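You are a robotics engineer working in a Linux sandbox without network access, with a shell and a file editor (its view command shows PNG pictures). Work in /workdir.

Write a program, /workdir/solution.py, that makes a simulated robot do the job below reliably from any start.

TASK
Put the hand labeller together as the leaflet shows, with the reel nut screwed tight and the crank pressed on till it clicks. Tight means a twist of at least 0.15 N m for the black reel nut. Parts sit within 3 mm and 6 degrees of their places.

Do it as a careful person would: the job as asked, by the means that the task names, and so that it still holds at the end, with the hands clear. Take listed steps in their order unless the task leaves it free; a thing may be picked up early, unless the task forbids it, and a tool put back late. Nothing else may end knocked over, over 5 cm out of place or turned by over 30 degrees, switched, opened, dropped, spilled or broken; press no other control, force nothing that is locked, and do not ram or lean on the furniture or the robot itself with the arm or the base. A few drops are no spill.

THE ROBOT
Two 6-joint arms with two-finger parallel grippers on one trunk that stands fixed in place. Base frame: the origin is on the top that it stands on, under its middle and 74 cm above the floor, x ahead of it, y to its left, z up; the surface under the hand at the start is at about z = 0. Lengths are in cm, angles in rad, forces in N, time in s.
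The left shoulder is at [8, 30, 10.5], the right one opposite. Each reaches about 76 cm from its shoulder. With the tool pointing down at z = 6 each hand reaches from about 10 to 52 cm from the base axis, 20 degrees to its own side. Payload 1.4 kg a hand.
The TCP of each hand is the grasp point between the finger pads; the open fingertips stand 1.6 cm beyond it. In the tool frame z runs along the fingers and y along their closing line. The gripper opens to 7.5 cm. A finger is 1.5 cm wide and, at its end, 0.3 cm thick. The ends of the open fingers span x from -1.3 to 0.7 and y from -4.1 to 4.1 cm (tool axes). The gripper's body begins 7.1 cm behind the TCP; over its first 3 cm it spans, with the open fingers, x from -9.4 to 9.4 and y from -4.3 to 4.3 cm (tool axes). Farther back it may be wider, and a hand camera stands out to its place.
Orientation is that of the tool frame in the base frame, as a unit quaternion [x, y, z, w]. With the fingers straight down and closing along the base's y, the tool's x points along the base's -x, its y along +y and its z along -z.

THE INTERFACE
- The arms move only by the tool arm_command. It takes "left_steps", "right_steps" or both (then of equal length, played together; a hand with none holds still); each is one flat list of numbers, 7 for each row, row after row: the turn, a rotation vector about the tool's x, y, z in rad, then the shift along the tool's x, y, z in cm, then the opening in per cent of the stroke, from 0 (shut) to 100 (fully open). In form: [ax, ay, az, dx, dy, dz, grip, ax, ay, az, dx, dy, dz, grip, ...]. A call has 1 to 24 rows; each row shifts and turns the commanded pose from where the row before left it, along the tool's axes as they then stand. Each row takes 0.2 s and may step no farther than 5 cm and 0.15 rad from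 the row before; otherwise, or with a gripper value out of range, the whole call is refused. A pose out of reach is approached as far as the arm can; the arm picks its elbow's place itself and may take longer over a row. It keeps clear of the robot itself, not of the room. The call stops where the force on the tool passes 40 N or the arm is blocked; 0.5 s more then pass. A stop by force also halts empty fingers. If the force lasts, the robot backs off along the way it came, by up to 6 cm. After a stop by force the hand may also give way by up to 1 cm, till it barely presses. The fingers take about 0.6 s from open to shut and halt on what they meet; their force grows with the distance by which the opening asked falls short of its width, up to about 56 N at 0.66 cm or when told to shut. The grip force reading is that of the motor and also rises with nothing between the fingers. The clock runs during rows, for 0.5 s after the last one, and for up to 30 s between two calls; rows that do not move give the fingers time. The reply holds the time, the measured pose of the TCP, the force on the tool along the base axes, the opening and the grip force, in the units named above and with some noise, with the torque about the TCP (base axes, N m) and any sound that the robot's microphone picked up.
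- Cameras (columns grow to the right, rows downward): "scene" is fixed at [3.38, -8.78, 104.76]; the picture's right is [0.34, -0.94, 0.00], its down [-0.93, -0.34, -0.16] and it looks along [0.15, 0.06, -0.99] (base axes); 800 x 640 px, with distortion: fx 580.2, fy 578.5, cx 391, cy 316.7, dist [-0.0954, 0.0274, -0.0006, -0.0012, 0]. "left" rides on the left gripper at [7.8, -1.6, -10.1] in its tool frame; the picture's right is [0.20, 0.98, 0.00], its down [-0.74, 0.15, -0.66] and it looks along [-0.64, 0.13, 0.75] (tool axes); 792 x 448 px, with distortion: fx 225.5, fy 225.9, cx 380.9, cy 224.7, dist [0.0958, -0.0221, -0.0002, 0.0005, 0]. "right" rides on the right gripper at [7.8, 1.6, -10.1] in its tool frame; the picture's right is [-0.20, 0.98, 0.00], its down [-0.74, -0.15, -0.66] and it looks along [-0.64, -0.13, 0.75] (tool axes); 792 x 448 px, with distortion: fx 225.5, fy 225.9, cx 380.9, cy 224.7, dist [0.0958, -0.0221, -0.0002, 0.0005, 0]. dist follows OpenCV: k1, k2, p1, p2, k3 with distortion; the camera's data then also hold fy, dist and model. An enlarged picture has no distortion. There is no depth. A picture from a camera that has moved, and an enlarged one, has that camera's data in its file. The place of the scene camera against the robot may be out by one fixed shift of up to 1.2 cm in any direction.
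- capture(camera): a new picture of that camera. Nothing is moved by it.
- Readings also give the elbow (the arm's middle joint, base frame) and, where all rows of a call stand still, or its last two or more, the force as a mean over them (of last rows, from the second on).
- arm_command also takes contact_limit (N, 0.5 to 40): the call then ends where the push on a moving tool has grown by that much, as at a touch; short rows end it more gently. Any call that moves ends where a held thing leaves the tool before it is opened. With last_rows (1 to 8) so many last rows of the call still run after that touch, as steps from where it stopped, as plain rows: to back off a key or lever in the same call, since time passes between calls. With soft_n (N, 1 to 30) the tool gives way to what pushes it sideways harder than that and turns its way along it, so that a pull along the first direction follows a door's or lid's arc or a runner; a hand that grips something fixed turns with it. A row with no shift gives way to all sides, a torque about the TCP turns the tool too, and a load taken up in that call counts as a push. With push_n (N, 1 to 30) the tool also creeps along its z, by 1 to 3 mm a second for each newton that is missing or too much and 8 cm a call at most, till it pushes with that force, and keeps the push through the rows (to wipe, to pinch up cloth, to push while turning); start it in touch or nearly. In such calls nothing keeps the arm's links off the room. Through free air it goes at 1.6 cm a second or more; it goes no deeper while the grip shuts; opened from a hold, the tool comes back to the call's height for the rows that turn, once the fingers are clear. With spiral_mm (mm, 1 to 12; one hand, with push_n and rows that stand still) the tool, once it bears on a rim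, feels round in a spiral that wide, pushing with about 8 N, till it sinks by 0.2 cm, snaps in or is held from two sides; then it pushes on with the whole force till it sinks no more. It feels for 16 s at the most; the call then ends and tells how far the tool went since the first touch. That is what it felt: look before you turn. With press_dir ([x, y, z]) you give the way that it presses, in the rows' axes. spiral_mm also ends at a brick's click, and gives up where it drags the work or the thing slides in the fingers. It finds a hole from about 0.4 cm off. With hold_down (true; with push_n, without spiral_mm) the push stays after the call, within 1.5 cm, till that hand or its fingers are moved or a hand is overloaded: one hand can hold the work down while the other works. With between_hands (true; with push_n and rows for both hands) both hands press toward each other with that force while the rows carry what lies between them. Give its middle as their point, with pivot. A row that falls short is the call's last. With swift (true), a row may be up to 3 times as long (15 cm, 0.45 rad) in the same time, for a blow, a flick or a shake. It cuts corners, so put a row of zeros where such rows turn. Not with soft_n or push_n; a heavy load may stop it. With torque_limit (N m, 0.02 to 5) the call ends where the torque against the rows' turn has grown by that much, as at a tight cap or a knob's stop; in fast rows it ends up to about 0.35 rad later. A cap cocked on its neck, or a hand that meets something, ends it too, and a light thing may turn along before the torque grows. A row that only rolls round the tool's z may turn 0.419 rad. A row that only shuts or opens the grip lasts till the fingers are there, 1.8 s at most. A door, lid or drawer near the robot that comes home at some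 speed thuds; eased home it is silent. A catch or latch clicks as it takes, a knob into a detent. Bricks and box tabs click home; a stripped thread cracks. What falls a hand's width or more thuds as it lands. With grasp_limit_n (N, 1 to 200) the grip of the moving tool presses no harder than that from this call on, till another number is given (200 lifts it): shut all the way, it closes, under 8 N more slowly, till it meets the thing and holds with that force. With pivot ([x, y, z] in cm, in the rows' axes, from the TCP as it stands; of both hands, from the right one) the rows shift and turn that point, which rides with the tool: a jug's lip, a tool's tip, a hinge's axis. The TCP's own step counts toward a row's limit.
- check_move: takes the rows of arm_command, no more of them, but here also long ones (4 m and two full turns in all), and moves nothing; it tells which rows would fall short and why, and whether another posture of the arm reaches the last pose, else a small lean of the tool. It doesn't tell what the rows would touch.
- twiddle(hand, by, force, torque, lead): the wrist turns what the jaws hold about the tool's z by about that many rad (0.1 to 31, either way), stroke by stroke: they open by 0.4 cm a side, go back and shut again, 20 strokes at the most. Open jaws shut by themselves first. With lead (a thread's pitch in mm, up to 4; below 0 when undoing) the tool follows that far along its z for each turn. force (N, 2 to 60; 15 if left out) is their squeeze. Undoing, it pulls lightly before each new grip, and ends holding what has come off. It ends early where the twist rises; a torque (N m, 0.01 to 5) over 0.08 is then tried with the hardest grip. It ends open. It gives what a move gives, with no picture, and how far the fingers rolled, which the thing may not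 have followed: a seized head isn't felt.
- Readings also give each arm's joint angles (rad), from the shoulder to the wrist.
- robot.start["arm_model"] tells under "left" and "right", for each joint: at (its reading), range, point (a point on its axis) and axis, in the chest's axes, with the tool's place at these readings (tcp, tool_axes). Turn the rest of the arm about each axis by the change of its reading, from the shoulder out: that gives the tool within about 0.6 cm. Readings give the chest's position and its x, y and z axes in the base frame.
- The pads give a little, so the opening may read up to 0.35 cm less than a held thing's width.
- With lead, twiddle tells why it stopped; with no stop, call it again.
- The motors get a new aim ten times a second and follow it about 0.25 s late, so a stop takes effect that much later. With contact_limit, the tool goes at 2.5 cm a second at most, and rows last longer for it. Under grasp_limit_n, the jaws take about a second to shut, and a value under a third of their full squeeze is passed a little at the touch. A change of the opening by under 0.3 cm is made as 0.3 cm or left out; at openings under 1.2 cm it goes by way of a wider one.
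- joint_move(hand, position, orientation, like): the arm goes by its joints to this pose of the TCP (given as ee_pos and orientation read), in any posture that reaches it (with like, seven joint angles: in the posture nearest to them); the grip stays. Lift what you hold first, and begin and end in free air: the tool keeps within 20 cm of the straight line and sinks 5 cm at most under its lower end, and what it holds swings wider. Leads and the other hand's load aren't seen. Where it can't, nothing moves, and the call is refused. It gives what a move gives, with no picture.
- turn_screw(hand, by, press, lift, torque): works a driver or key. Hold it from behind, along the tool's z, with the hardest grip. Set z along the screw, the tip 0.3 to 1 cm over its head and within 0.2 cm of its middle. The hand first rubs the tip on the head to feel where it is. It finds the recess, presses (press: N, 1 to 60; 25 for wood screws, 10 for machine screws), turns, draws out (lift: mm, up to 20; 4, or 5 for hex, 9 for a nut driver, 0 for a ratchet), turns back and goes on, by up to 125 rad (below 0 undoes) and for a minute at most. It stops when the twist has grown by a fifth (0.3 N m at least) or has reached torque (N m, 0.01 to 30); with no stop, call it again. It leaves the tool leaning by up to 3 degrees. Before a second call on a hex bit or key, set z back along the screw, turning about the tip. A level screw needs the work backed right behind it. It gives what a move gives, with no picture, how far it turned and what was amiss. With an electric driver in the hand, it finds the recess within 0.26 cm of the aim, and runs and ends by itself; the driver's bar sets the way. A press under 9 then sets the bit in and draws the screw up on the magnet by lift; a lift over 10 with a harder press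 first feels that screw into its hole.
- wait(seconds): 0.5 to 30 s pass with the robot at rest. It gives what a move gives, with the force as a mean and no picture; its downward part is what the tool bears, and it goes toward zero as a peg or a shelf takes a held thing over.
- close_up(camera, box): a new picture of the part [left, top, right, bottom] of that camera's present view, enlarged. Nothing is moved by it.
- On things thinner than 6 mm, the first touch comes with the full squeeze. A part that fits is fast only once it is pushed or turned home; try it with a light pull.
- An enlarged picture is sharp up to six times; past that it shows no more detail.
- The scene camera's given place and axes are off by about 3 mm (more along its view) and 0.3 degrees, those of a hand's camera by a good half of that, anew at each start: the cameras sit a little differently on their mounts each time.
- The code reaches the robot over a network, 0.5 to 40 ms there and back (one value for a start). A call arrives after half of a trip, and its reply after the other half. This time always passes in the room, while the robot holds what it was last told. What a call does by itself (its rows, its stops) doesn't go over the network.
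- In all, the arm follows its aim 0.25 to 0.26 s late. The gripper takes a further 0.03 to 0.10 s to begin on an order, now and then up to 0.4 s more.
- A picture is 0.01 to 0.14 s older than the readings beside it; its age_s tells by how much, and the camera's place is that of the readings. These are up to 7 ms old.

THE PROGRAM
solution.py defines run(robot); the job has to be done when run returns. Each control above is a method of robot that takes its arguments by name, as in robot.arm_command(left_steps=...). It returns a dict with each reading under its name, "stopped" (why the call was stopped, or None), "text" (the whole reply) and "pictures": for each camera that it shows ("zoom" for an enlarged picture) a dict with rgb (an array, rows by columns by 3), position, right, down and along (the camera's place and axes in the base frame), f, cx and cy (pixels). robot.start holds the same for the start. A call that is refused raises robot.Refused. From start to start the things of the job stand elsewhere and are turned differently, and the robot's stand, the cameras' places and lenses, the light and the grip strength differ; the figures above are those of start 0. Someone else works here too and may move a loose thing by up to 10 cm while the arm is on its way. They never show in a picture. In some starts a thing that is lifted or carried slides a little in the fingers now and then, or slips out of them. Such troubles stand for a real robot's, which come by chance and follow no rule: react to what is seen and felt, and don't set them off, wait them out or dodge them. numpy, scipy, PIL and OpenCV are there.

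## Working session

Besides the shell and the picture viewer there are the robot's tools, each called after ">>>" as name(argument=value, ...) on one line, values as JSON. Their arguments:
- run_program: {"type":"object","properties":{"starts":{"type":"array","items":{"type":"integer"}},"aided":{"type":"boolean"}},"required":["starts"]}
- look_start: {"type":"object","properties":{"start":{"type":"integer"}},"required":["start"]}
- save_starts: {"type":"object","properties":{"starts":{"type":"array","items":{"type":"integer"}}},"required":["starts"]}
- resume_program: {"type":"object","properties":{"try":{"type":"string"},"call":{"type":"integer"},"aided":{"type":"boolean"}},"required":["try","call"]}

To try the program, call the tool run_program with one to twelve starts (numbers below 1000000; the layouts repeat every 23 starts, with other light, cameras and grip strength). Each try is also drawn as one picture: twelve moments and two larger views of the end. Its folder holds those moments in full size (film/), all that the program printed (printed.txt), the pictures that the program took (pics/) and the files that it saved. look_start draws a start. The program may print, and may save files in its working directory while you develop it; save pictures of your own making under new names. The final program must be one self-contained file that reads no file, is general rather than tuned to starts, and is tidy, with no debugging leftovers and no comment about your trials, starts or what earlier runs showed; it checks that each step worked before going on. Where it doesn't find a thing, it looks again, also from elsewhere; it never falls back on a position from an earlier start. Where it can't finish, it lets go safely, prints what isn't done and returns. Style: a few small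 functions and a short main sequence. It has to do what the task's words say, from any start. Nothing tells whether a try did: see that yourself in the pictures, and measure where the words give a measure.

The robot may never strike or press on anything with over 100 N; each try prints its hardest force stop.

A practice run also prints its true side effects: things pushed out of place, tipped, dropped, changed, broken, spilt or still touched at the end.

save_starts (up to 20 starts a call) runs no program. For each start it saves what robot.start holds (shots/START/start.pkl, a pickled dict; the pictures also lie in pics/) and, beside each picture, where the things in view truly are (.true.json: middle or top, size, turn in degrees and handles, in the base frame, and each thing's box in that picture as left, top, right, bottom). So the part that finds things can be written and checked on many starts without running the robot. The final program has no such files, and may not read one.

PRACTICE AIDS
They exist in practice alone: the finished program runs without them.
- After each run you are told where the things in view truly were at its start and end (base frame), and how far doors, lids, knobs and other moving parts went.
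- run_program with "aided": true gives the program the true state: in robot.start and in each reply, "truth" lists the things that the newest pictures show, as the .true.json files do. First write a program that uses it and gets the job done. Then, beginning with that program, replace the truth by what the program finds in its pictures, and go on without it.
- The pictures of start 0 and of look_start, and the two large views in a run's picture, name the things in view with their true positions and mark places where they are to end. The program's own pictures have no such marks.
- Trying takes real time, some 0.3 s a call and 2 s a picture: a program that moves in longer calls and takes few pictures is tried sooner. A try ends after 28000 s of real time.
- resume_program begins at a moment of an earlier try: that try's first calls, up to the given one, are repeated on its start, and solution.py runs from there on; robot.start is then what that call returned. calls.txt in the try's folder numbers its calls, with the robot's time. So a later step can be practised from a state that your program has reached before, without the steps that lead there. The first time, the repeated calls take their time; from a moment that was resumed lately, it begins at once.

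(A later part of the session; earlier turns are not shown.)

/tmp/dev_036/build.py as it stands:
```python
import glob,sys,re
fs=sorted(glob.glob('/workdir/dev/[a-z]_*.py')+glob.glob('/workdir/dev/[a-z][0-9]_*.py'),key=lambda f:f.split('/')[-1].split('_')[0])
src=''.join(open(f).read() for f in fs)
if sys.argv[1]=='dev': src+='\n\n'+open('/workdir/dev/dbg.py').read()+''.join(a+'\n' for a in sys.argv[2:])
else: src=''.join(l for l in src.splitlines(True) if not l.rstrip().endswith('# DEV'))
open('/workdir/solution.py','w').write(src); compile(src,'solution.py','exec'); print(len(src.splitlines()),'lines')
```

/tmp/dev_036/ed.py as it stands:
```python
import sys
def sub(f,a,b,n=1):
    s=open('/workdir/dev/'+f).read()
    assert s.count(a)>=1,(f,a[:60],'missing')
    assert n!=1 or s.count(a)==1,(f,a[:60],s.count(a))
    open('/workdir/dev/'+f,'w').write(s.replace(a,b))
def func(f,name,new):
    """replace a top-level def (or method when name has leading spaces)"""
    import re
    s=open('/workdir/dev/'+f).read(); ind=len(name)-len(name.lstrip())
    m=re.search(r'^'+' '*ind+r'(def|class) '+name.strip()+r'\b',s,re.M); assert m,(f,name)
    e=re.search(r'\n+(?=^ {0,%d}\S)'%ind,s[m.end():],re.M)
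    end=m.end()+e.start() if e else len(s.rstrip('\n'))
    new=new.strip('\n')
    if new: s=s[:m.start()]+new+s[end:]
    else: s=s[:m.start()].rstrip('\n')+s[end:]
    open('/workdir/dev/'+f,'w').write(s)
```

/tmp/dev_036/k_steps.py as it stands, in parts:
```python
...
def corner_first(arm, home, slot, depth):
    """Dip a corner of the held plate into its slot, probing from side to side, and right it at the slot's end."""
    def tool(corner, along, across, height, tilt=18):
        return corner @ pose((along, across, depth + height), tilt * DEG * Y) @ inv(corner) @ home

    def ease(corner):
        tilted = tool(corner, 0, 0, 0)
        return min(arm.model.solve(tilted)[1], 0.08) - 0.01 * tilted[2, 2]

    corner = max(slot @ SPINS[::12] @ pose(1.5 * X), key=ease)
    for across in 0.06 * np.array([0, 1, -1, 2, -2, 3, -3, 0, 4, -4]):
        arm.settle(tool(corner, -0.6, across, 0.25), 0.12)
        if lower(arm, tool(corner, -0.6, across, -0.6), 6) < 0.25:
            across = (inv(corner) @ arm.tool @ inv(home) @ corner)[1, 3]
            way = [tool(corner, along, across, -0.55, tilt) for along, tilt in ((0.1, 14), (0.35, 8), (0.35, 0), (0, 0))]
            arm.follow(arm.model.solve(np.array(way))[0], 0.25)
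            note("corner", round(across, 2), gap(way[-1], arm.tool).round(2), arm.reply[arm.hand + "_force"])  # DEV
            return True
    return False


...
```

View /workdir/runs/036_start20/film.png

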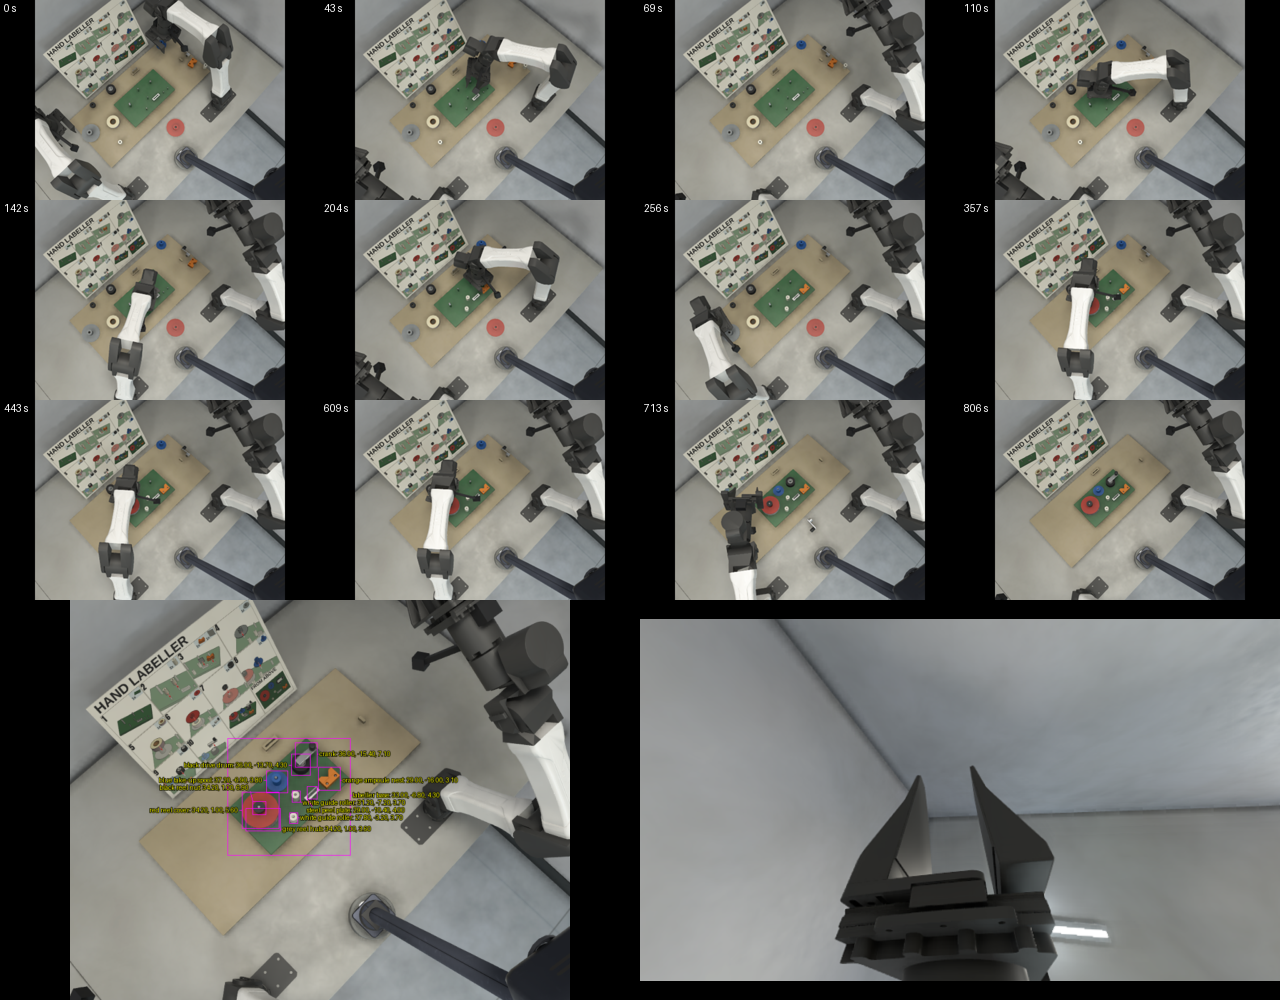

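```bash
cd /workdir; cat /tmp/l.sh; bash /tmp/l.sh runs/036_start18 122 195 "settle\|eased" 210
```

```text
#!/bin/bash
# l.sh RUN from to [exclude]
awk -v a=$2 -v b=$3 '{n=substr($1,2)+0} n>=a && n<=b' /workdir/runs/$1/log.txt | grep -v "${4:-travel\|mount}" | sed 's/stopped in row \([0-9]*\).*tool got/STOP\1/; s/  */ /g; s/\[ /[/g; s/ \]/]/g; s/-0\. /0 /g; s/0\. /0 /g; s/ r[0-9]*\]/]/' | cut -c1-${5:-190}awk: fatal: cannot open file `/workdir/runs/runs/036_start18/log.txt' for reading: No such file or directory
```

```bash
cd /workdir; bash /tmp/l.sh runs/036_start19 136 223 "settle\|eased" 190
```

```text
awk: fatal: cannot open file `/workdir/runs/runs/036_start19/log.txt' for reading: No such file or directory
```

```bash
cd /workdir; bash /tmp/l.sh 036_start18 122 195 "travel\|mount\|settle\|eased" 170
```

```text
[122 t159] on pin orange nest 0.81 [0 0 0 0.06 0.03 0.09] 
[122 t159] askew 0.81 merit 40.8 40.7 length 73 [0 0 0 0.06 0.03 0.09]
[122 t159] plan peel plate cost 2.0 right lean 20 grip 0.3 seat tilt 20
[124 t164] measure peel plate flat 0.60 free 0.60 seen 68 [46.24 -7.8 0.7] free-flat [0.01 0 0 0.01 0.1 -0.09] 
[124 t164] measure peel plate flat 0.45 free 0.48 seen 75 [46.45 -8.13 0.99] free-flat [-0.02 -0.11 -0.03 0.34 -0.16 0.14] 
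[127 t167] measure peel plate flat 0.56 free 0.51 seen 77 [46.25 -7.79 0.74] free-flat [0.01 0 0 0 0.06 -0.07] 
[129 t170] measure peel plate flat 0.56 free 0.56 seen 79 [46.19 -7.74 0.7] free-flat [0.01 0 0 0.01 0.09 -0.05] 
[130 t171] gripped 0.21 53.0 [-0.01 0 0.01 0.25 0.18 0.25]
[132 t173] load plain 0.47 free 0.72 seen 64 w 0.21 plain [0.01 0 0.02 -0.04 0 -0.03] free [0 0 0 -0.23 0 -0.12] 
[135 t176] load plain 0.70 free 0.72 seen 53 w 0.21 plain [0 0 0 0 0 0.01] free [0 0 0 -0.01 0 0.04] 
[135 t176] sight right score 0.68 seen 1036 reach 0.5 chi 2 [0.02 0.07 0.05] [0.1 0 -0.1]
[138 t178] load plain 0.79 free 0.79 seen 59 w 0.21 plain [0 0 0 -0.01 0.01 0.] free [0 0 0 -0.03 0 0.05] 
[138 t178] sight right score 0.67 seen 927 reach 0.5 chi 2 [0.05 0.04 -0.04] [0 0.1 -0.]
[140 t182] down 6 False [-0.01 0 0 0.06 -0.03 -0.11] [-2.3, -2.8, -0.1]
[141 t184] corner -0.07 [-0.01 0 -0.01 -0.04 -0.15 0.49] [-0.2, 0.4, 17.4]
[142 t185] down 8 True [0 0 -0.01 -0.01 -0.17 1.05] [-3.7, -2.8, 3.1]
[146 t187] load plain 0.79 free 0.80 seen 62 w 0.21 plain [0 0 0 0.02 0 0.02] free [0 0.03 0 0.03 0 0.05] 
[146 t187] sight right score 0.67 seen 863 reach 0.5 chi 6 [-0.1 -0.11 0.06] [-0.1 0 0.2]
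[149 t191] down 6 True [0 0 0 -0.1 -0.06 0.53] [-0.1, 0.1, 2.0]
[150 t193] down 6 True [0 0 0 -0.13 -0.1 0.53] [-1.3, -2.1, -1.2]
[152 t195] down 6 True [0.01 -0.01 0 0.04 0.03 0.51] [-0.5, 0.1, 0.6]
[153 t196] down 6 True [0 0 0 0.06 0 0.51] [1.5, 1.4, 1.8]
[155 t198] down 6 False [0 0 0 0.05 -0.01 -0.06] [0.6, 0.0, 0.3]
[156 t201] corner -0.1 [0 0 -0.01 0.01 0.01 0.37] [0.2, 1.2, 13.0]
[157 t202] down 8 True [0.01 0 0 0.19 0.14 0.82] [-1.7, -0.9, -1.6]
[161 t204] load plain 0.72 free 0.75 seen 61 w 0.21 plain [0 0 -0.01 0.01 0 -0.01] free [0 0.03 0 0.09 0 -0.04] 
[161 t204] sight right score 0.66 seen 938 reach 0.5 chi 2 [-0.04 -0.01 0.07] [0.1 0 0.1]
[164 t208] down 6 True [0 0 0 -0.07 -0.1 0.55] [-1.2, -1.4, -0.9]
[165 t209] down 6 True [0 0 -0.01 -0.08 -0.13 0.53] [-0.7, -1.7, -0.7]
[168 t212] down 6 True [0 0 0 -0.1 -0.13 0.56] [0.6, 0.9, 1.5]
[169 t213] down 6 True [0 0 0 -0.14 -0.13 0.53] [-2.4, -3.1, -1.7]
[172 t216] down 6 False [0 0 0 0.01 0.01 0.04] [1.4, 1.3, 0.7]
[173 t218] corner -0.07 [0.01 0 -0.01 -0.01 0.07 0.36] [0.0, 0.8, 13.4]
[174 t220] down 8 True [0.01 0 0 0.1 0.1 0.94] [-3.3, -1.5, 1.0]
[178 t221] load plain 0.76 free 0.78 seen 62 w 0.21 plain [0 0.01 -0.01 0 0 -0.02] free [0 0.04 0 0.08 0 -0.01] 
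[178 t221] sight right score 0.67 seen 910 reach 0.5 chi 1 [-0.01 -0.01 0.05] [0 0.1 0.]
[182 t226] down 6 True [0 0 -0.01 -0.1 -0.2 0.52] [-2.9, -2.5, -1.1]
[183 t228] down 6 True [-0.01 0 0 -0.08 -0.15 0.49] [1.6, 2.7, 2.8]
[187 t231] down 6 True [0 0 0 -0.12 -0.07 0.51] [-0.1, -0.5, 0.7]
[188 t232] down 6 True [0 0 0 -0.11 -0.1 0.51] [-0.8, -0.1, -0.3]
[190 t235] down 6 False [0 0 0 0 -0.03 -0.1] [-0.8, -0.4, 0.4]
[191 t237] corner -0.07 [0 0.01 -0.02 0.02 0.01 0.38] [-0.5, 0.0, 13.8]
[192 t239] down 8 True [0.01 -0.01 0 0.05 0.13 -0.08] [1.6, 0.9, 2.1]
[195 t241] on pin peel plate 0.63 [-0.01 0 0 -0.02 0.01 0.02] 
[195 t241] askew 0.63 merit 9.9 9.9 length 24 [-0.01 0 0 -0.02 0.04 -0.01]
[195 t241] plan grey hub cost 1.3 left lean 10 grip 2.4 seat tilt 11
```

```bash
cd /workdir; bash /tmp/l.sh 036_start19 136 223 "travel\|mount\|settle\|eased" 170
```

```text
[136 t164] on pin orange nest 0.79 [0 -0.01 0 -0.03 -0.04 0.07] 
[136 t164] askew 0.79 merit 35.8 35.9 length 66 [0 -0.01 0 -0.03 -0.04 0.07]
[136 t164] plan peel plate cost 2.0 right lean 20 grip 0.3 seat tilt 20
[138 t168] measure peel plate flat 0.59 free 0.63 seen 68 [46.06 -8.04 0.72] free-flat [0.02 0.01 0.01 0.01 0.26 -0.23] 
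[138 t168] measure peel plate flat 0.58 free 0.63 seen 69 [46.07 -7.96 0.7] free-flat [0 0.01 0 0.02 0.26 -0.31] 
[140 t171] measure peel plate flat 0.56 free 0.53 seen 77 [46.04 -8.07 0.79] free-flat [0.02 0.01 0.01 0.03 0.33 -0.33] 
[143 t174] measure peel plate flat 0.63 free 0.54 seen 81 [46.08 -8.06 0.77] free-flat [0.01 0.01 0 0 0.11 -0.11] 
[144 t176] gripped 0.21 59.8 [0 0.01 0 0.14 0.01 0.21]
[146 t177] load plain 0.50 free 0.79 seen 61 w 0.21 plain [0 -0.01 0.02 -0.07 0.01 -0.05] free [-0.01 0 0 -0.3 0.01 -0.16] 
[149 t180] load plain 0.74 free 0.76 seen 50 w 0.21 plain [0 0 0 0 0 0.] free [0 0 0 -0.01 -0.01 0.02] 
[149 t180] sight right score 0.71 seen 1079 reach 0.5 chi 2 [0.07 0.05 -0.03] [-0.1 -0.1 -0.1]
[152 t182] load plain 0.79 free 0.81 seen 57 w 0.21 plain [0 0 0 0 0 0.01] free [0 0.01 0 -0.01 -0.01 0.05] 
[152 t182] sight right score 0.68 seen 912 reach 0.5 chi 1 [0.03 0.02 -0.02] [-0.1 0 -0.1]
[156 t188] down 6 False [0 0.01 0 -0.08 -0.11 -0.01] [-0.1, -0.5, 1.0]
[157 t190] corner 0.11 [-0.01 -0.01 -0.01 -0.11 -0.37 0.45] [-0.7, -1.8, 17.9]
[158 t191] down 8 True [-0.01 -0.01 -0.01 -0.15 -0.4 1.13] [-4.4, -2.1, 1.2]
[162 t193] load plain 0.71 free 0.71 seen 58 w 0.21 plain [0 0 0 0 0 0.01] free [0 0.01 0 -0.02 0 0.06] 
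[162 t193] sight right score 0.69 seen 916 reach 0.5 chi 2 [-0.06 -0.06 0.01] [-0.1 0 0.]
[165 t198] down 6 False [0 0 0 -0.01 -0.02 -0.1] [-0.3, -0.4, 1.2]
[166 t200] corner 0.01 [-0.01 0 -0.01 -0.08 -0.24 0.45] [-0.9, -0.1, 18.6]
[167 t201] down 8 True [0 -0.01 -0.01 -0.08 -0.28 1.08] [-1.1, -0.5, 1.4]
[171 t203] load plain 0.77 free 0.78 seen 58 w 0.21 plain [0 0 0 0 0 -0.] free [0 0 0 -0.03 0 0.04] 
[171 t203] sight right score 0.65 seen 936 reach 0.5 chi 3 [-0.07 -0.08 0.03] [-0.1 0 0.1]
[174 t207] down 6 True [0 0 0 -0.11 -0.08 0.55] [-2.2, -2.0, 0.4]
[175 t208] down 6 True [0 0 0 -0.06 -0.03 0.38] [0.1, -2.6, -0.6]
[176 t210] down 6 False [0 0 0 0 -0.08 -0.02] [0.3, -0.2, 1.0]
[177 t212] corner -0.0 [0 0 -0.02 -0.05 -0.17 0.46] [-1.5, -0.9, 13.9]
[178 t213] down 8 True [0 0 -0.02 -0.12 -0.21 1.08] [-2.6, -1.9, 1.7]
[183 t216] load plain 0.77 free 0.79 seen 59 w 0.21 plain [0 0 0 0.01 0 -0.] free [0 0.01 0 0 -0.01 0.05] 
[183 t216] sight right score 0.69 seen 914 reach 0.5 chi 1 [0.01 0 0.05] [0 0.1 0.]
[186 t220] down 6 False [-0.01 0 0 -0.03 -0.1 -0.11] [-1.0, -0.4, 0.5]
[187 t223] corner 0.04 [0 0 -0.01 -0.09 -0.14 0.43] [-0.7, -2.5, 17.9]
[188 t224] down 8 True [0 0 0 -0.11 -0.13 1.04] [-2.7, -2.0, 2.8]
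[192 t226] load plain 0.77 free 0.80 seen 57 w 0.21 plain [0 0 0 0 0 0.02] free [0 0.02 0 0.01 -0.01 0.04] 
[192 t226] sight right score 0.68 seen 925 reach 0.5 chi 2 [-0.04 -0.05 0.02] [0.1 0 0.2]
[195 t230] down 6 True [-0.01 0 -0.01 -0.08 -0.03 0.54] [-2.4, -2.0, -0.4]
[196 t231] down 6 True [-0.01 0 0 -0.06 -0.04 0.54] [-2.8, -2.3, -0.7]
[198 t233] down 6 False [0 0 0.01 0.04 0.02 -0.06] [0.5, 1.3, 0.2]
[199 t236] corner 0.03 [0.01 0 -0.01 0 0.1 0.43] [0.9, 0.1, 13.7]
[200 t237] down 8 True [0.01 0 0 -0.06 0.09 1.03] [-2.5, -2.7, 1.0]
[203 t238] load plain 0.76 free 0.79 seen 61 w 0.21 plain [0 0 -0.01 0.01 -0.01 0.01] free [0 0.03 0 0.08 0 -0.01] 
[203 t238] sight right score 0.68 seen 887 reach 0.5 chi 0 [-0.02 -0.02 0.] [0 0 0.1]
[206 t242] down 6 True [0 0 0 -0.02 -0.07 0.57] [0.1, -0.1, -0.1]
[209 t245] down 6 False [0 0 0 -0.03 -0.03 -0.04] [1.0, 0.9, 1.0]
[210 t248] corner 0.08 [0 0 -0.01 -0.08 0.08 0.45] [-0.2, 0.0, 14.5]
[211 t249] down 8 True [0 0 -0.01 -0.21 0.13 1.01] [-2.5, -2.2, 2.9]
[215 t251] load plain 0.79 free 0.79 seen 60 w 0.21 plain [0 0 -0.01 0.02 0 0.01] free [0 0.03 0 0.04 -0.01 0.04] 
[215 t251] sight right score 0.69 seen 905 reach 0.5 chi 1 [-0.03 -0.03 0.01] [0 0 0.1]
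[218 t255] down 6 False [0 0 -0.01 -0.04 -0.07 -0.11] [-0.4, -0.2, 0.5]
[219 t257] corner 0.02 [0 0.01 -0.01 0.07 0.11 -0.12] [1.7, 3.0, -0.2]
[220 t259] down 8 False [0.01 0 0 -0.03 0.07 -0.02] [1.5, 1.1, 4.2]
[223 t262] on pin peel plate 0.56 [0 -0.04 -0.02 -0.05 0 -0.26] 
[223 t262] askew 0.60 merit 7.6 9.9 length 26 [-0.01 -0.06 -0.01 0.02 0.05 -0.01]
[223 t262] plan grey hub cost 1.3 left lean 10 grip 2.4 seat tilt 11
```

```bash
cd /workdir; bash /tmp/l.sh 036_start19 500 720 "travel\|mount\|settle\|eased" 200 | head -120
```

```text
[502 t682] down 8 True [0 0 0 -0.06 -0.05 0.01] [-1.8, -2.2, 0.1]
[505 t685] on pin black drum 0.80 [-0.01 0 0 0.02 0.08 0.07] 
[505 t685] askew 0.80 merit 48.6 47.6 length 84 [0 0 0 0.02 0.08 0.06]
[538 t685] plan crank cost 18.3 right lean 94 grip 5.7 HALT [13.75 -11. 1.18] [0 131.6 122.8] tilt 3
[540 t698] measure crank flat 0.06 free 0.06 seen 174 [32.92 -34.39 2.] free-flat [-0.04 -0.05 0.06 -0.01 -0.12 -0.28] 
[540 t698] measure crank flat 0.24 free 0.23 seen 62 [32.82 -26.43 0.82] free-flat [0.06 -0.09 0.05 0.42 0.02 0.09] 
[540 t698] OTHER REST
[540 t698] TROUBLE the crank isn't where it was
[544 t703] park left 0 [0 0.13 0 0.05 0.04 0.01 0.03 0.18]
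[544 t703] park right 0 [0 0.11 0 0.04 0.04 0 0.03 0.18]
[547 t708] base [33.16 -2.09 1.13] [0.3 -0.3 -89.9] 0.56
[549 t708] spot crank [29.5 -23.75] score 0.63 merit 21 rating 0.63 tilt 92 
[550 t708] spot crank [11.5 46.] score 0.24 merit 1 rating 0.01 tilt 98 
[551 t708] spot crank [9. 45.75] score 0.28 merit 3 rating 0.05 tilt 87 
[552 t708] spot crank [14.25 47.] score 0.24 merit 2 rating 0.03 tilt 104 
[552 t708] search crank 0.63 [29.54 -28.32 1.54] [50.8 95.9 93.2] 
[584 t708] plan crank cost 18.3 right lean 94 grip 5.7 HALT [13.75 -11. 1.18] [0 131.6 122.8] tilt 2
[586 t723] measure crank flat 0.76 free 0.75 seen 151 [29.38 -28.13 1.89] free-flat [-0.01 -0.01 0 -0.02 0 0.04] 
[586 t723] measure crank flat 0.76 free 0.75 seen 151 [29.38 -28.13 1.89] free-flat [-0.01 -0.01 0 -0.02 0 0.04] 
[588 t726] measure crank flat 0.73 free 0.75 seen 164 [29.36 -28.16 1.95] free-flat [-0.01 -0.01 0 -0.02 0 0.03] 
[592 t729] measure crank flat 0.73 free 0.74 seen 161 [29.35 -28.19 1.98] free-flat [0 -0.01 0 -0.01 0 0.02] 
[593 t732] gripped 5.6 34.1 [0 0 -0.01 0.04 0.07 0.]
[595 t733] load plain 0.68 free 0.68 seen 136 w 5.6 plain [0 0 0 -0.03 0 -0.04] free [0 0 -0.01 -0.03 0 -0.04] 
[597 t736] load plain 0.68 free 0.71 seen 128 w 5.6 plain [0.01 0 -0.01 -0.03 -0.01 -0.03] free [0.02 -0.01 0 -0.01 0.01 -0.07] 
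[599 t740] down 6 True [0 0 0 -0.02 0 0.07] [-0.4, 0.9, 2.4]
[669 t742] plan crank cost 17.2 left lean 82 grip 5.7 HALT [30.17 23.65 1.98] [88.7 -36.7 -34.2] tilt 12
[674 t765] measure crank flat 0.59 free 0.63 seen 102 [13.92 -11.25 1.27] free-flat [0.01 -0.03 0.02 0.03 -0.03 -0.05] 
[674 t765] measure crank flat 0.59 free 0.42 seen 102 [13.92 -11.25 1.26] free-flat [-0.09 -0.02 0.04 0.08 -0.13 -0.26] 
[676 t768] measure crank flat 0.56 free 0.57 seen 101 [13.85 -11.24 1.26] free-flat [0.01 -0.02 0.01 0.02 -0.03 -0.04] 
[678 t770] measure crank flat 0.55 free 0.54 seen 101 [13.82 -11.23 1.26] free-flat [0.01 -0.01 0.01 0.01 -0.02 -0.02] 
[679 t772] gripped 5.62 34.1 [-0.01 0 -0.01 -0.05 0 -0.12]
[681 t773] load plain 0.60 free 0.50 seen 82 w 5.62 plain [-0.01 -0.01 -0.01 -0.02 -0.02 -0.06] free [0 -0.1 -0.03 -0.1 0.02 0.03] 
[684 t780] load plain 0.51 free 0.64 seen 90 w 5.62 plain [-0.01 0 -0.01 -0.02 -0.02 -0.03] free [-0.04 -0.02 -0.01 -0.08 0.01 -0.01] 
[686 t783] down 6 True [0 0 0 -0.03 0.02 -0.05] [-2.6, 0.1, 1.5]
[688 t786] plan crank cost 7.3 right lean 45 grip 5.7 seat tilt 49
[692 t797] measure crank flat 0.58 free 0.63 seen 89 [30.4 23.53 1.93] free-flat [-0.01 0.02 0 -0.02 -0.02 0.] 
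[692 t797] measure crank flat 0.58 free 0.63 seen 89 [30.4 23.52 1.93] free-flat [-0.01 0.03 0 -0.02 -0.02 -0.] 
[694 t800] measure crank flat 0.48 free 0.59 seen 89 [30.34 23.56 1.94] free-flat [0 0.03 0 -0.03 -0.02 0.] 
[699 t804] measure crank flat 0.47 free 0.55 seen 88 [30.31 23.62 1.95] free-flat [0 0.02 0 -0.02 -0.02 0.02] 
[702 t807] gripped 5.64 34.3 [0 0 0 -0.01 0.01 0.02]
[704 t809] load plain 0.47 free 0.60 seen 80 w 5.64 plain [0 0.02 -0.01 -0.01 -0.01 -0.14] free [0 0.01 -0.01 0.03 0.01 -0.32] 
[708 t816] load plain 0.61 free 0.62 seen 86 w 5.64 plain [0 0 0 -0.03 0 0.01] free [-0.01 0 0 -0.06 0 0.05] 
[708 t816] sight right score 0.67 seen 1194 reach 2.2 chi 5 [0.01 -0.08 -0.14] [-0.1 -0.5 -0.1]
[711 t818] load plain 0.60 free 0.61 seen 86 w 5.64 plain [0 0 0 -0.02 0 0.] free [-0.01 0 0 -0.05 0.01 0.03] 
[711 t818] sight right score 0.68 seen 1148 reach 0.5 chi 4 [0.03 0 -0.07] [0 -0.4 0.1]
[715 t823] down 8 True [0.01 0 0 -0.14 0.06 0.84] [-1.1, -1.4, 0.0]
[716 t824] down 8 True [0 0 0 -0.14 0.05 0.66] [1.8, -1.6, -1.4]
[717 t826] down 8 False [-0.01 0 0 -0.01 -0.06 -0.01] [0.1, -0.3, 0.6]
[720 t828] on pin crank 0.67 [-0.01 0 -0.01 0.05 -0.04 0.05] 
[720 t828] askew 0.65 merit 19.5 19.1 length 45 [-0.01 -0.01 -0.01 0.07 -0.03 0.04]
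[720 t828] poke right 2.3 [0 0 3.88] [-127.3 127.3 0.]
```

```bash
cd /workdir; cat dev/i_survey.py dev/j_plan.py
```

```text
# ---------------------------------------------------------------- finding the loose parts

SEARCH_ORDER = (COVER, SPOOL, NEST, HUB, ROLL, DRUM, NUT, CRANK, ROLLER, PLATE)


def search(bench, kind, chart, look, thorough=False):
    """The likeliest part of a kind in a chart, each spot seen enlarged by look; None if there is none."""
    known = bench.loose + [Thing(thing.kind, bench.base @ thing.at) for thing in bench.fitted]
    taken = [(place(thing.at, s.middle), s.half[:2].max() + 0.6) for thing in known for s in thing.kind.shape]
    taken += [(place(bench.board @ PLATE_STAND, (0, 0, 1)), 2.3)] if kind is PLATE else [(place(bench.base, (*SLOT, 2)), 2.6)]
    taken = [(middle, radius / (1 + thorough)) for middle, radius in taken]
    taken += [(thing.middle, 1.5) for thing in bench.mistaken if thing.kind is kind and bench.failures(kind, thing.middle) > 1]
    spoken_for = np.array([thing.middle for thing in known] + [middle for middle, _ in taken])
    best, least = None, 0.25 if thorough else 0.38
    for spot in chart.spots(kind, taken, 8 if kind is PLATE else 4):
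        view = look(around(spot, kind.radius + 3))
        found = identify(view, kind, spot, bench.ground(spot), kind.rests + kind.tumbles * thorough, 1.3)
        rating = found.score * min(1.0, 0.5 + chart.agreement(kind, found.at)) * np.clip(found.merit / (4 * kind.radius), 0, 1)
        middle = place(found.at, kind.middle)
        note("  spot", kind.name, spot[:2], f"score {found.score:.2f} merit {found.merit:.0f} rating {rating:.2f} tilt {angle_between(found.at[:3, 2], Z) / DEG:.0f}", true_near(kind, middle))  # DEV
        if rating > least and norm(spoken_for - middle, axis=1).min() > 1.2:
            doubtful = rating < 0.55 or look != bench.look or bench.failures(kind, middle) > 0
            best, least = Thing(kind, bench.supported(view, kind, found.at), doubtful), rating
            picture("find", [view], [(kind.shape, found.at)])  # DEV
        if least > 0.68:
            break
    note("search", kind.name, f"{least:.2f}", best and fmt(best.at), best and true_near(kind, best.middle))  # DEV
    return best


def plate_in_holder(bench, chart):
    """The peel plate, if it stands in its holder."""
    stand = bench.board @ PLATE_STAND
    view = bench.look(around(place(stand, PLATE.middle), 4)).behind([(BOARD[1:], bench.board, 0.1)])
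    found = best_fit([view], PLATE.shape, [stand], spread(0.03, (0.4, 0.4, 0.15)), (0.3, 0.15, 0.1), jitters=30)
    note("plate", round(found.score, 2), fmt(inv(stand) @ found.at), true_near(PLATE, place(found.at, PLATE.middle)))  # DEV
    picture("plate", [view], [(PLATE.shape, found.at)])  # DEV
    touched = chart.changed[chart.cells(place(stand, PLATE.filling))].mean() > 0.3
    note("changed", chart.changed[chart.cells(place(stand, PLATE.filling))].mean())  # DEV
    return Thing(PLATE, found.at, touched) if found.score > (0.52 if touched else 0.3) else None


def update(bench):
    """Forget the loose parts that the scene camera shows to be gone, and add the missing ones that it shows."""
    chart = bench.survey()
    for thing in list(bench.loose):
        if thing.kind is not PLATE and chart.shows(thing.middle) and chart.agreement(thing.kind, thing.at) < 0.2:
            note("gone", thing.kind.name)  # DEV
            bench.loose.remove(thing)
    for kind in SEARCH_ORDER:
        for _ in range(bench.missing(kind)):
            found = kind is PLATE and plate_in_holder(bench, chart) or search(bench, kind, chart, bench.look)
            bench.loose += [found] if found else []


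def look_at(arm, kind, at, margin=1.0):
    return arm.look(around(place(at, kind.middle), kind.radius + margin))


def measure(bench, views, thing, guess, rests=(), drift=0.05):
    """Set a loose part's pose by the hand's views of it: near the guess and lying flat, unless they clearly show
    it tilted or in another of these rests."""
    hiding = [(bench.machine(), bench.base, 0.2), (BOARD[1:], bench.board, 0.1)]
    hiding += [(other.kind.shape, other.at, 0.3) for other in bench.loose if other is not thing]
    views, kind, fits = [view.behind(hiding) for view in views], thing.kind, []
    spot = place(guess, kind.shape[0].middle)
    for at in [guess] + ([identify(views[0], kind, spot, bench.ground(spot), rests, 2.2).at] if rests else []):
        flat = laid_flat(kind, at, bench.ground(place(at, kind.middle)))
        plain = track(views, kind, flat, spread((0.012, 0.012, 0.1), (0.4, 0.4, 0.18)), drift)
        free = track(views, kind, at, spread(0.12, 0.4, at[:3, :3] @ kind.middle), drift)
        fits.append(likelier(plain, free))
        note("measure", kind.name, f"flat {plain.score:.2f} free {free.score:.2f} seen {fits[-1].seen:.0f}", fits[-1].at[:3, 3].round(2), "free-flat", gap(plain.at, free.at).round(2), true_near(kind, place(fits[-1].at, kind.middle)))  # DEV
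    found = first_unless_outdone(fits, 0.3)
    if found is not fits[0]: note("OTHER REST")  # DEV
    picture("measure", views[-1:], [(kind.shape, found.at)])  # DEV
    if found.score > 0.33:
        thing.at = found.at
    return found.score > 0.33


def inspect(bench, thing):
    """Look at a doubtful part from near by and from two sides, and put its pose right or strike it off."""
    kind = thing.kind
    views = [look_at(arm, kind, thing.at, 2) for arm in stations(bench, thing.middle, 2)]
    thing.doubtful = False
    if views and not measure(bench, views, thing, thing.at, kind.rests + kind.tumbles, 0.25):
        bench.strike_off(thing)
        bench.mistaken.append(thing)


def searches(bench, kind):
    """Look for a part from one place after the other, and then all over again more thoroughly; pauses after each."""
    yield
    for thorough in (False, True):
        for _ in clear_views(bench, 3):
            update(bench)
            if thorough and not bench.known(kind):
                yield search(bench, kind, bench.survey(), bench.look, True)
            yield
        for x, y in itertools.product((20, 40), (-36, -12, 12, 36)):
            for arm in stations(bench, np.array([x, y, 6.0]), 1):
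                yield search(bench, kind, bench.chart(arm.look()).balanced(bench.board, bench.base), arm.look, thorough)


def locate(bench, kind):
    """The loose parts of a kind, with no doubt left; one is looked for if none is known."""
    for found in searches(bench, kind):
        bench.loose += [found] if found else []
        for thing in [thing for thing in bench.loose if thing.doubtful]:
            inspect(bench, thing)
        if bench.known(kind):
            return bench.known(kind)
    bench.mistaken.clear()
    raise Trouble(f"the {kind.name} isn't to be found")


# ---------------------------------------------------------------- choosing how to take and put a part

APPROACH, SPARE_OPENING = 5.0, 1.5


def lifted(tool, height):
    return pose(height * Z) @ tool


class Grasp:
    """A tool pose in a part's frame, with the part's width between the pads."""

    def __init__(self, tool, width, cost):
        self.tool, self.width, self.cost = tool, width, cost


@functools.cache
def grasps_of(kind):
    leans = [0] + [side * lean for lean in (10, 20, 30, 38, 45, 52, 59, 70, 82, 94, 110) for side in (1, -1)]
    grasps = [Grasp(pose(point) @ pointing((0, 0, 0), heading * DEG, lean * DEG) @ pose(-depth * Z), width,
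                    2.5 * rank + 3 * (depth - depths[0]) + min(abs(lean) / 30, 1.5))
              for rank, (point, width, headings, depths) in enumerate(kind.grips)
              for heading, lean, depth in itertools.product(headings, leans, depths)]
    return [g for g in grasps if gaps(carried(g.tool, hand_balls(g.width + 0.4, 1)), [(kind.shape, np.eye(4))]).min() > 0.05]


def pokes(leans):
    """Tool poses with the shut fingertips on the origin."""
    return [Grasp(pointing((0, 0, 0), heading, lean * DEG) @ pose((-0.5 * np.sign(lean), 0, -1.58)), -SPARE_OPENING,
                  lean / 4 + RANDOM.uniform()) for heading in np.arange(24) * 15 * DEG for lean in leans]


class Stances:
    """What it costs an arm to come straight down on a part at any of its poses, with each grasp.

    The costs begin with what the joints' limits tell. Two checks follow on demand: the room around the hand,
    and, near the robot's body, the robot's own word.
    """

    def __init__(self, arm, poses, grasps, height, bodies, extra=0.0):
        self.arm, self.poses, self.grasps, self.bodies = arm, poses, grasps, bodies
        tools = poses @ np.array([grasp.tool for grasp in grasps])[:, None]
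        self.q, margin = arm.model.solve(np.array([lifted(tools, share * height) for share in (0, 0.4, 1)]))
        margin, tilt = margin.min(0), angle_between(tools[..., :3, 2], -Z)
        strain = 0.15 / np.maximum(margin, 0.01) + tilt ** 2 + 0.1 * np.sum(self.q[0, ..., 4:] ** 2, -1)
        self.costs = np.where((margin > 0.03) & (tilt < 62 * DEG), strain + extra, np.inf)
        self.unchecked = np.full(self.costs.shape, 2)

    def best(self, grasp):
        return self.poses[self.costs[grasp].argmin()]

    def confirm(self, grasp):
        """Whether the cheapest stance with a grasp has its whole cost already; if not, its next check is made."""
        at = grasp, self.costs[grasp].argmin()
        q, width = self.q[::-1, at[0], at[1]], min(self.grasps[grasp].width + SPARE_OPENING, STROKE)
        if self.unchecked[at] == 0:
            return True
        if self.unchecked[at] == 1:
            self.costs[at] += 0 if self.arm.may_take(q) else np.inf
            self.unchecked[at] = 0
            return False
        *room, own = clearances(self.arm, q, self.bodies, width)
        crowding = 2 * np.sum(np.maximum(0.6 - np.array(room), 0) ** 2) + 100 * max(0, 0.08 - min(room)) + 2 * max(0, 1.5 - own)
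        self.costs[at] += crowding if min(room) > -0.25 and own > -2.2 else np.inf
        self.unchecked[at] = min(own + 1.4, *room[1:len(Bench.ROOM)]) < 2.9
        return False


def cheapest(*places, limit=np.inf):
    """Cost, arm's index and grasp's index of the cheapest way to serve all places (each: Stances for each arm)."""
    own = np.array([grasp.cost for grasp in places[0][0].grasps])
    while True:
        totals = own + sum(np.array([stances.costs.min(1) for stances in place]) for place in places)
        arm, grasp = np.unravel_index(totals.argmin(), totals.shape)
        if totals[arm, grasp] >= limit:
            return np.inf, arm, grasp
        if all(place[arm].confirm(grasp) for place in places):
            return totals[arm, grasp], arm, grasp


class Goal:
    """Where a part is to go: on a level surface, or (with the step of the job) on the base."""

    def __init__(self, bench, kind, at=None, step=None):
        self.kind, self.step, self.extra = kind, step, 0.0
        self.poses, self.height = (bench.base @ step.seat if step else at) @ kind.twins, APPROACH - 2
        if step:
            near = [s for s in bench.machine() if norm(s.middle[:2] - step.seat[:2, 3]) < kind.radius + 1]
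            self.height = max(s.points[:, 2].max() for s in near + BASE[:1]) + 1.5 - step.seat[2, 3]
        if step and kind is CRANK:
            self.poses, self.extra = self.poses[0] @ SPINS, np.minimum(np.arange(len(SPINS)), 1.0)

    def stances(self, arm, grasps, bodies):
        leans = np.array([[angle_between(grasp.tool[:3, 2], -Z)] for grasp in grasps])
        return Stances(arm, self.poses, grasps, self.height, bodies, self.extra + 60 * leans * (self.kind is NUT and bool(self.step)))


def free_poses(bench, kind, bodies):
    """Poses in which a part could rest for a while, clear of everything, the handiest first."""
    spots = np.array([(x, y, 0.0) for x in range(12, 46, 3) for y in range(-42, 43, 3) if x > 20 or abs(y) < 16])
    ring = (kind.radius + 1) * SPINS[::3, :3, 0]
    rests = kind.rests[:1 if kind is PLATE else 2]
    for spot in spots[np.argsort(norm(spots - (28, 0, 0), axis=1) + RANDOM.uniform(0, 20, len(spots)))]:
        levels = {bench.ground(point) for point in spot + ring}
        spot[2] = max(levels)
        if len(levels) == 1 and spot[2] <= BOARD_TOP:
            balls = np.column_stack([spot + np.vstack([ring, 0.4 * ring]) + 1.3 * Z, np.zeros(16)])
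            if np.sum(gaps(balls, bodies) < 2.2) <= 2:
                for rest, heading in itertools.product(rests, SPINS[::3]):
                    if heading[0, 0] == 1 or not (kind.round and rest[2, 2] == 1):
                        yield pose(spot) @ heading @ rest


def plan(bench, things, step, shunned):
    """The thing, arm, grasp and goal for the next move, if there is one: to the seat if that goes well, else to a better place."""
    grasps, moves = grasps_of(step.kind), []
    for thing in things:
        rooms = {arm: bench.bodies(arm, thing, parked=True) for arm in bench.arms}
        takes = [Stances(arm, thing.at @ thing.kind.twins, grasps, APPROACH, bodies) for arm, bodies in rooms.items()]
        for arm, tool in shunned:
            tools = takes[0].poses @ np.array([grasp.tool for grasp in grasps])[:, None]
            takes[bench.arms.index(arm)].costs += 3 * (norm((tools - tool)[..., :3, :] * (3, 3, 3, 1), axis=(2, 3)) < 2)
        seat = Goal(bench, step.kind, step=step)
        puts = [seat.stances(arm, grasps, bodies) for arm, bodies in rooms.items()]
        moves.append((*cheapest(takes, puts), thing, takes, seat))
        limit = min(move[0] for move in moves) - 5
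        if limit > 3 and cheapest(takes)[0] < np.inf:
            for at in itertools.islice(free_poses(bench, step.kind, bench.bodies(but=thing)), 250):
                halt = Goal(bench, step.kind, at)
                between = [halt.stances(arm, grasps, bodies) for arm, bodies in rooms.items()]
                first = cheapest(takes, between, limit=limit)
                if first[0] < np.inf:
                    rest = min(cheapest(between, puts, limit=limit - first[0])[0], 30 + norm(at[:2, 3] - (28, 0)))
                    if first[0] + rest < limit:
                        limit = first[0] + rest
                        moves.append((limit + 5, *first[1:], thing, takes, halt))
    cost, arm, grasp, thing, takes, goal = min(moves, key=lambda move: move[0])
    if cost == np.inf:
        return None
    thing.at = takes[arm].best(grasp)
    note("plan", step.kind.name, f"cost {cost:.1f}", bench.arms[arm].hand, "lean", round(angle_between(grasps[grasp].tool[:3, 2], -Z) / DEG), "grip", grasps[grasp].width, "seat" if goal.step else "HALT " + fmt(goal.poses[0]), "tilt", round(angle_between((thing.at @ grasps[grasp].tool)[:3, 2], -Z) / DEG))  # DEV
    return thing, bench.arms[arm], grasps[grasp], goal
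```

```bash
cd /workdir
python3 - <<'EOF'
exec(open('/workdir/dev/ed.py').read())
sub('k_steps.py','''            way = [tool(corner, along, across, -0.55, tilt) for along, tilt in ((0.1, 14), (0.35, 8), (0.35, 0), (0, 0))]
''','''            way = [tool(corner, along, across, height, tilt)
                   for along, height, tilt in ((0.1, -0.5, 15), (0.4, -0.35, 10), (0.4, -0.3, 3), (0.35, -0.4, 0), (0, -0.55, 0))]
''')
EOF
grep -n "def plates" -A32 dev/dbg.py; python3 dev/build.py dev "DO=['plates']" "SEARCH_ORDER=(PLATE,)"
```

```text
102:def plates(bench):
103-    step=JOB[3]; put_on(bench,step,[])
104-    shunned=[]
105-    for k in range(5):
106-        t=bench.fitted.pop(); t=Thing(PLATE,bench.base@t.at); bench.loose.append(t)
107-        arm=bench.arms[k%2]; gs=[g for g in grasps_of(PLATE) if g.width<1]
108-        park(bench,bench.other(arm))
109-        st=Stances(arm,t.at@PLATE.twins,gs,APPROACH,bench.bodies(arm,t),np.random.default_rng().uniform(0,2,(len(gs),1)))
110-        c,_,g=cheapest([st])
111-        if c==np.inf: bench.fitted.append(Thing(PLATE,inv(bench.base)@t.at)); bench.loose.remove(t); continue
112-        t.at=st.best(g); note('plan peel plate cost',round(c,1),arm.hand,'lean',round(angle_between(gs[g].tool[:3,2],-Z)/DEG),'grip 0.3 seat')
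113-        if take(bench,arm,t,gs[g]): insert(bench,arm,Goal(bench,PLATE,step=step))
114-        else: put_on(bench,step,[])
1998 lines
```

>>> run_program(starts=[18,19])

```text
start 18: the program ran to its end; ended at 270 s after 198 calls; force stops 0; side effects: none; picture: runs/037_start18/film.png
truly, at the start (base frame, cm): labeller base middle [33.2, -1.8, 4.3], turned -90.0 degrees; grey reel hub middle [46.8, 23.3, 2.1], turned -87.0 degrees; ampoule label roll middle [37.0, 15.9, 1.9], turned 101.0 degrees; red reel cover middle [28.5, 31.6, 1.4], turned -176.0 degrees; white guide roller middle [29.6, 24.3, 2.2], turned 60.0 degrees; white guide roller middle [21.1, -11.0, 2.2], turned 131.0 degrees; steel peel plate middle [46.2, -7.8, 2.5], turned -90.0 degrees; blue take-up spool middle [49.2, -28.4, 2.3], turned -96.0 degrees; black drive drum middle [47.9, -16.2, 2.8], turned 106.0 degrees; orange ampoule nest middle [21.6, -34.2, 1.6], turned -125.0 degrees; black reel nut middle [46.0, 1.8, 1.5], turned 30.0 degrees; crank middle [32.2, -21.8, 1.8], turned -116.0 degrees; labeller work board middle [35.2, -1.8, 1.0], turned -90.0 degrees; labeller leaflet middle [62.5, -2.0, 13.3], turned -90.0 degrees
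truly, at the end (base frame, cm): labeller base middle [33.2, -1.8, 4.3], turned -90.0 degrees; grey reel hub middle [46.8, 23.3, 2.1], turned -87.0 degrees; ampoule label roll middle [37.0, 15.9, 1.9], turned 101.0 degrees; red reel cover middle [28.5, 31.6, 1.4], turned -176.0 degrees; white guide roller middle [29.6, 24.3, 2.2], turned 60.0 degrees; white guide roller middle [21.1, -11.0, 2.2], turned 131.0 degrees; steel peel plate middle [29.1, -5.4, 4.0], turned -90.0 degrees; blue take-up spool middle [49.2, -28.4, 2.3], turned -96.0 degrees; black drive drum middle [47.9, -16.2, 2.8], turned 106.0 degrees; orange ampoule nest middle [21.6, -34.2, 1.6], turned -125.0 degrees; black reel nut middle [46.0, 1.8, 1.5], turned 30.0 degrees; crank middle [32.2, -21.8, 1.8], turned -116.0 degrees

start 19: the program ran to its end; ended at 588 s after 360 calls; force stops 0; side effects: none; picture: runs/037_start19/film.png
truly, at the start (base frame, cm): labeller base middle [33.0, -2.0, 4.3], turned -90.0 degrees; grey reel hub middle [49.7, 29.3, 2.1], turned -125.0 degrees; ampoule label roll middle [34.8, 19.4, 1.9], turned 71.0 degrees; red reel cover middle [24.3, 24.7, 1.5], turned 72.0 degrees; white guide roller middle [13.4, 6.0, 1.4], turned 82.0 degrees; white guide roller middle [20.9, -33.8, 2.2], turned -8.0 degrees; steel peel plate middle [46.0, -8.0, 2.5], turned -90.0 degrees; blue take-up spool middle [45.5, -33.1, 2.3], turned -146.0 degrees; black drive drum middle [39.3, -23.9, 2.8], turned -126.0 degrees; orange ampoule nest middle [25.9, -24.5, 1.6], turned -81.0 degrees; black reel nut middle [45.8, 7.4, 1.5], turned 26.0 degrees; crank middle [32.9, -31.5, 1.8], turned 136.0 degrees; labeller work board middle [35.0, -2.0, 1.0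], turned -90.0 degrees; labeller leaflet middle [61.8, -4.6, 13.3], turned -90.0 degrees
truly, at the end (base frame, cm): labeller base middle [33.0, -2.0, 4.3], turned -90.0 degrees; grey reel hub middle [49.7, 29.3, 2.1], turned -125.0 degrees; ampoule label roll middle [34.8, 19.4, 1.9], turned 71.0 degrees; red reel cover middle [24.3, 24.7, 1.5], turned 72.0 degrees; white guide roller middle [13.4, 6.0, 1.4], turned 82.0 degrees; white guide roller middle [20.9, -33.8, 2.2], turned -8.0 degrees; steel peel plate middle [32.9, -5.8, 2.5], turned -48.0 degrees; blue take-up spool middle [45.5, -33.1, 2.3], turned -146.0 degrees; black drive drum middle [39.3, -23.9, 2.8], turned -126.0 degrees; orange ampoule nest middle [25.9, -24.5, 1.6], turned -81.0 degrees; black reel nut middle [45.8, 7.4, 1.5], turned 26.0 degrees; crank middle [32.9, -31.5, 1.8], turned 136.0 degrees
Trouble: the peel plate slipped out of the fingers
Trouble: the peel plate isn't between the fingers as it should be
Trouble: the peel plate isn't where it was
Trouble: the peel plate isn't where it was
Trouble: the peel plate slipped out of the fingers
Trouble: the peel plate isn't where it was
Trouble: the peel plate isn't where it was
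Trouble: the peel plate isn't where it was
Trouble: the peel plate isn't where it was
Trouble: the peel plate isn't where it was
Not done: plates
```

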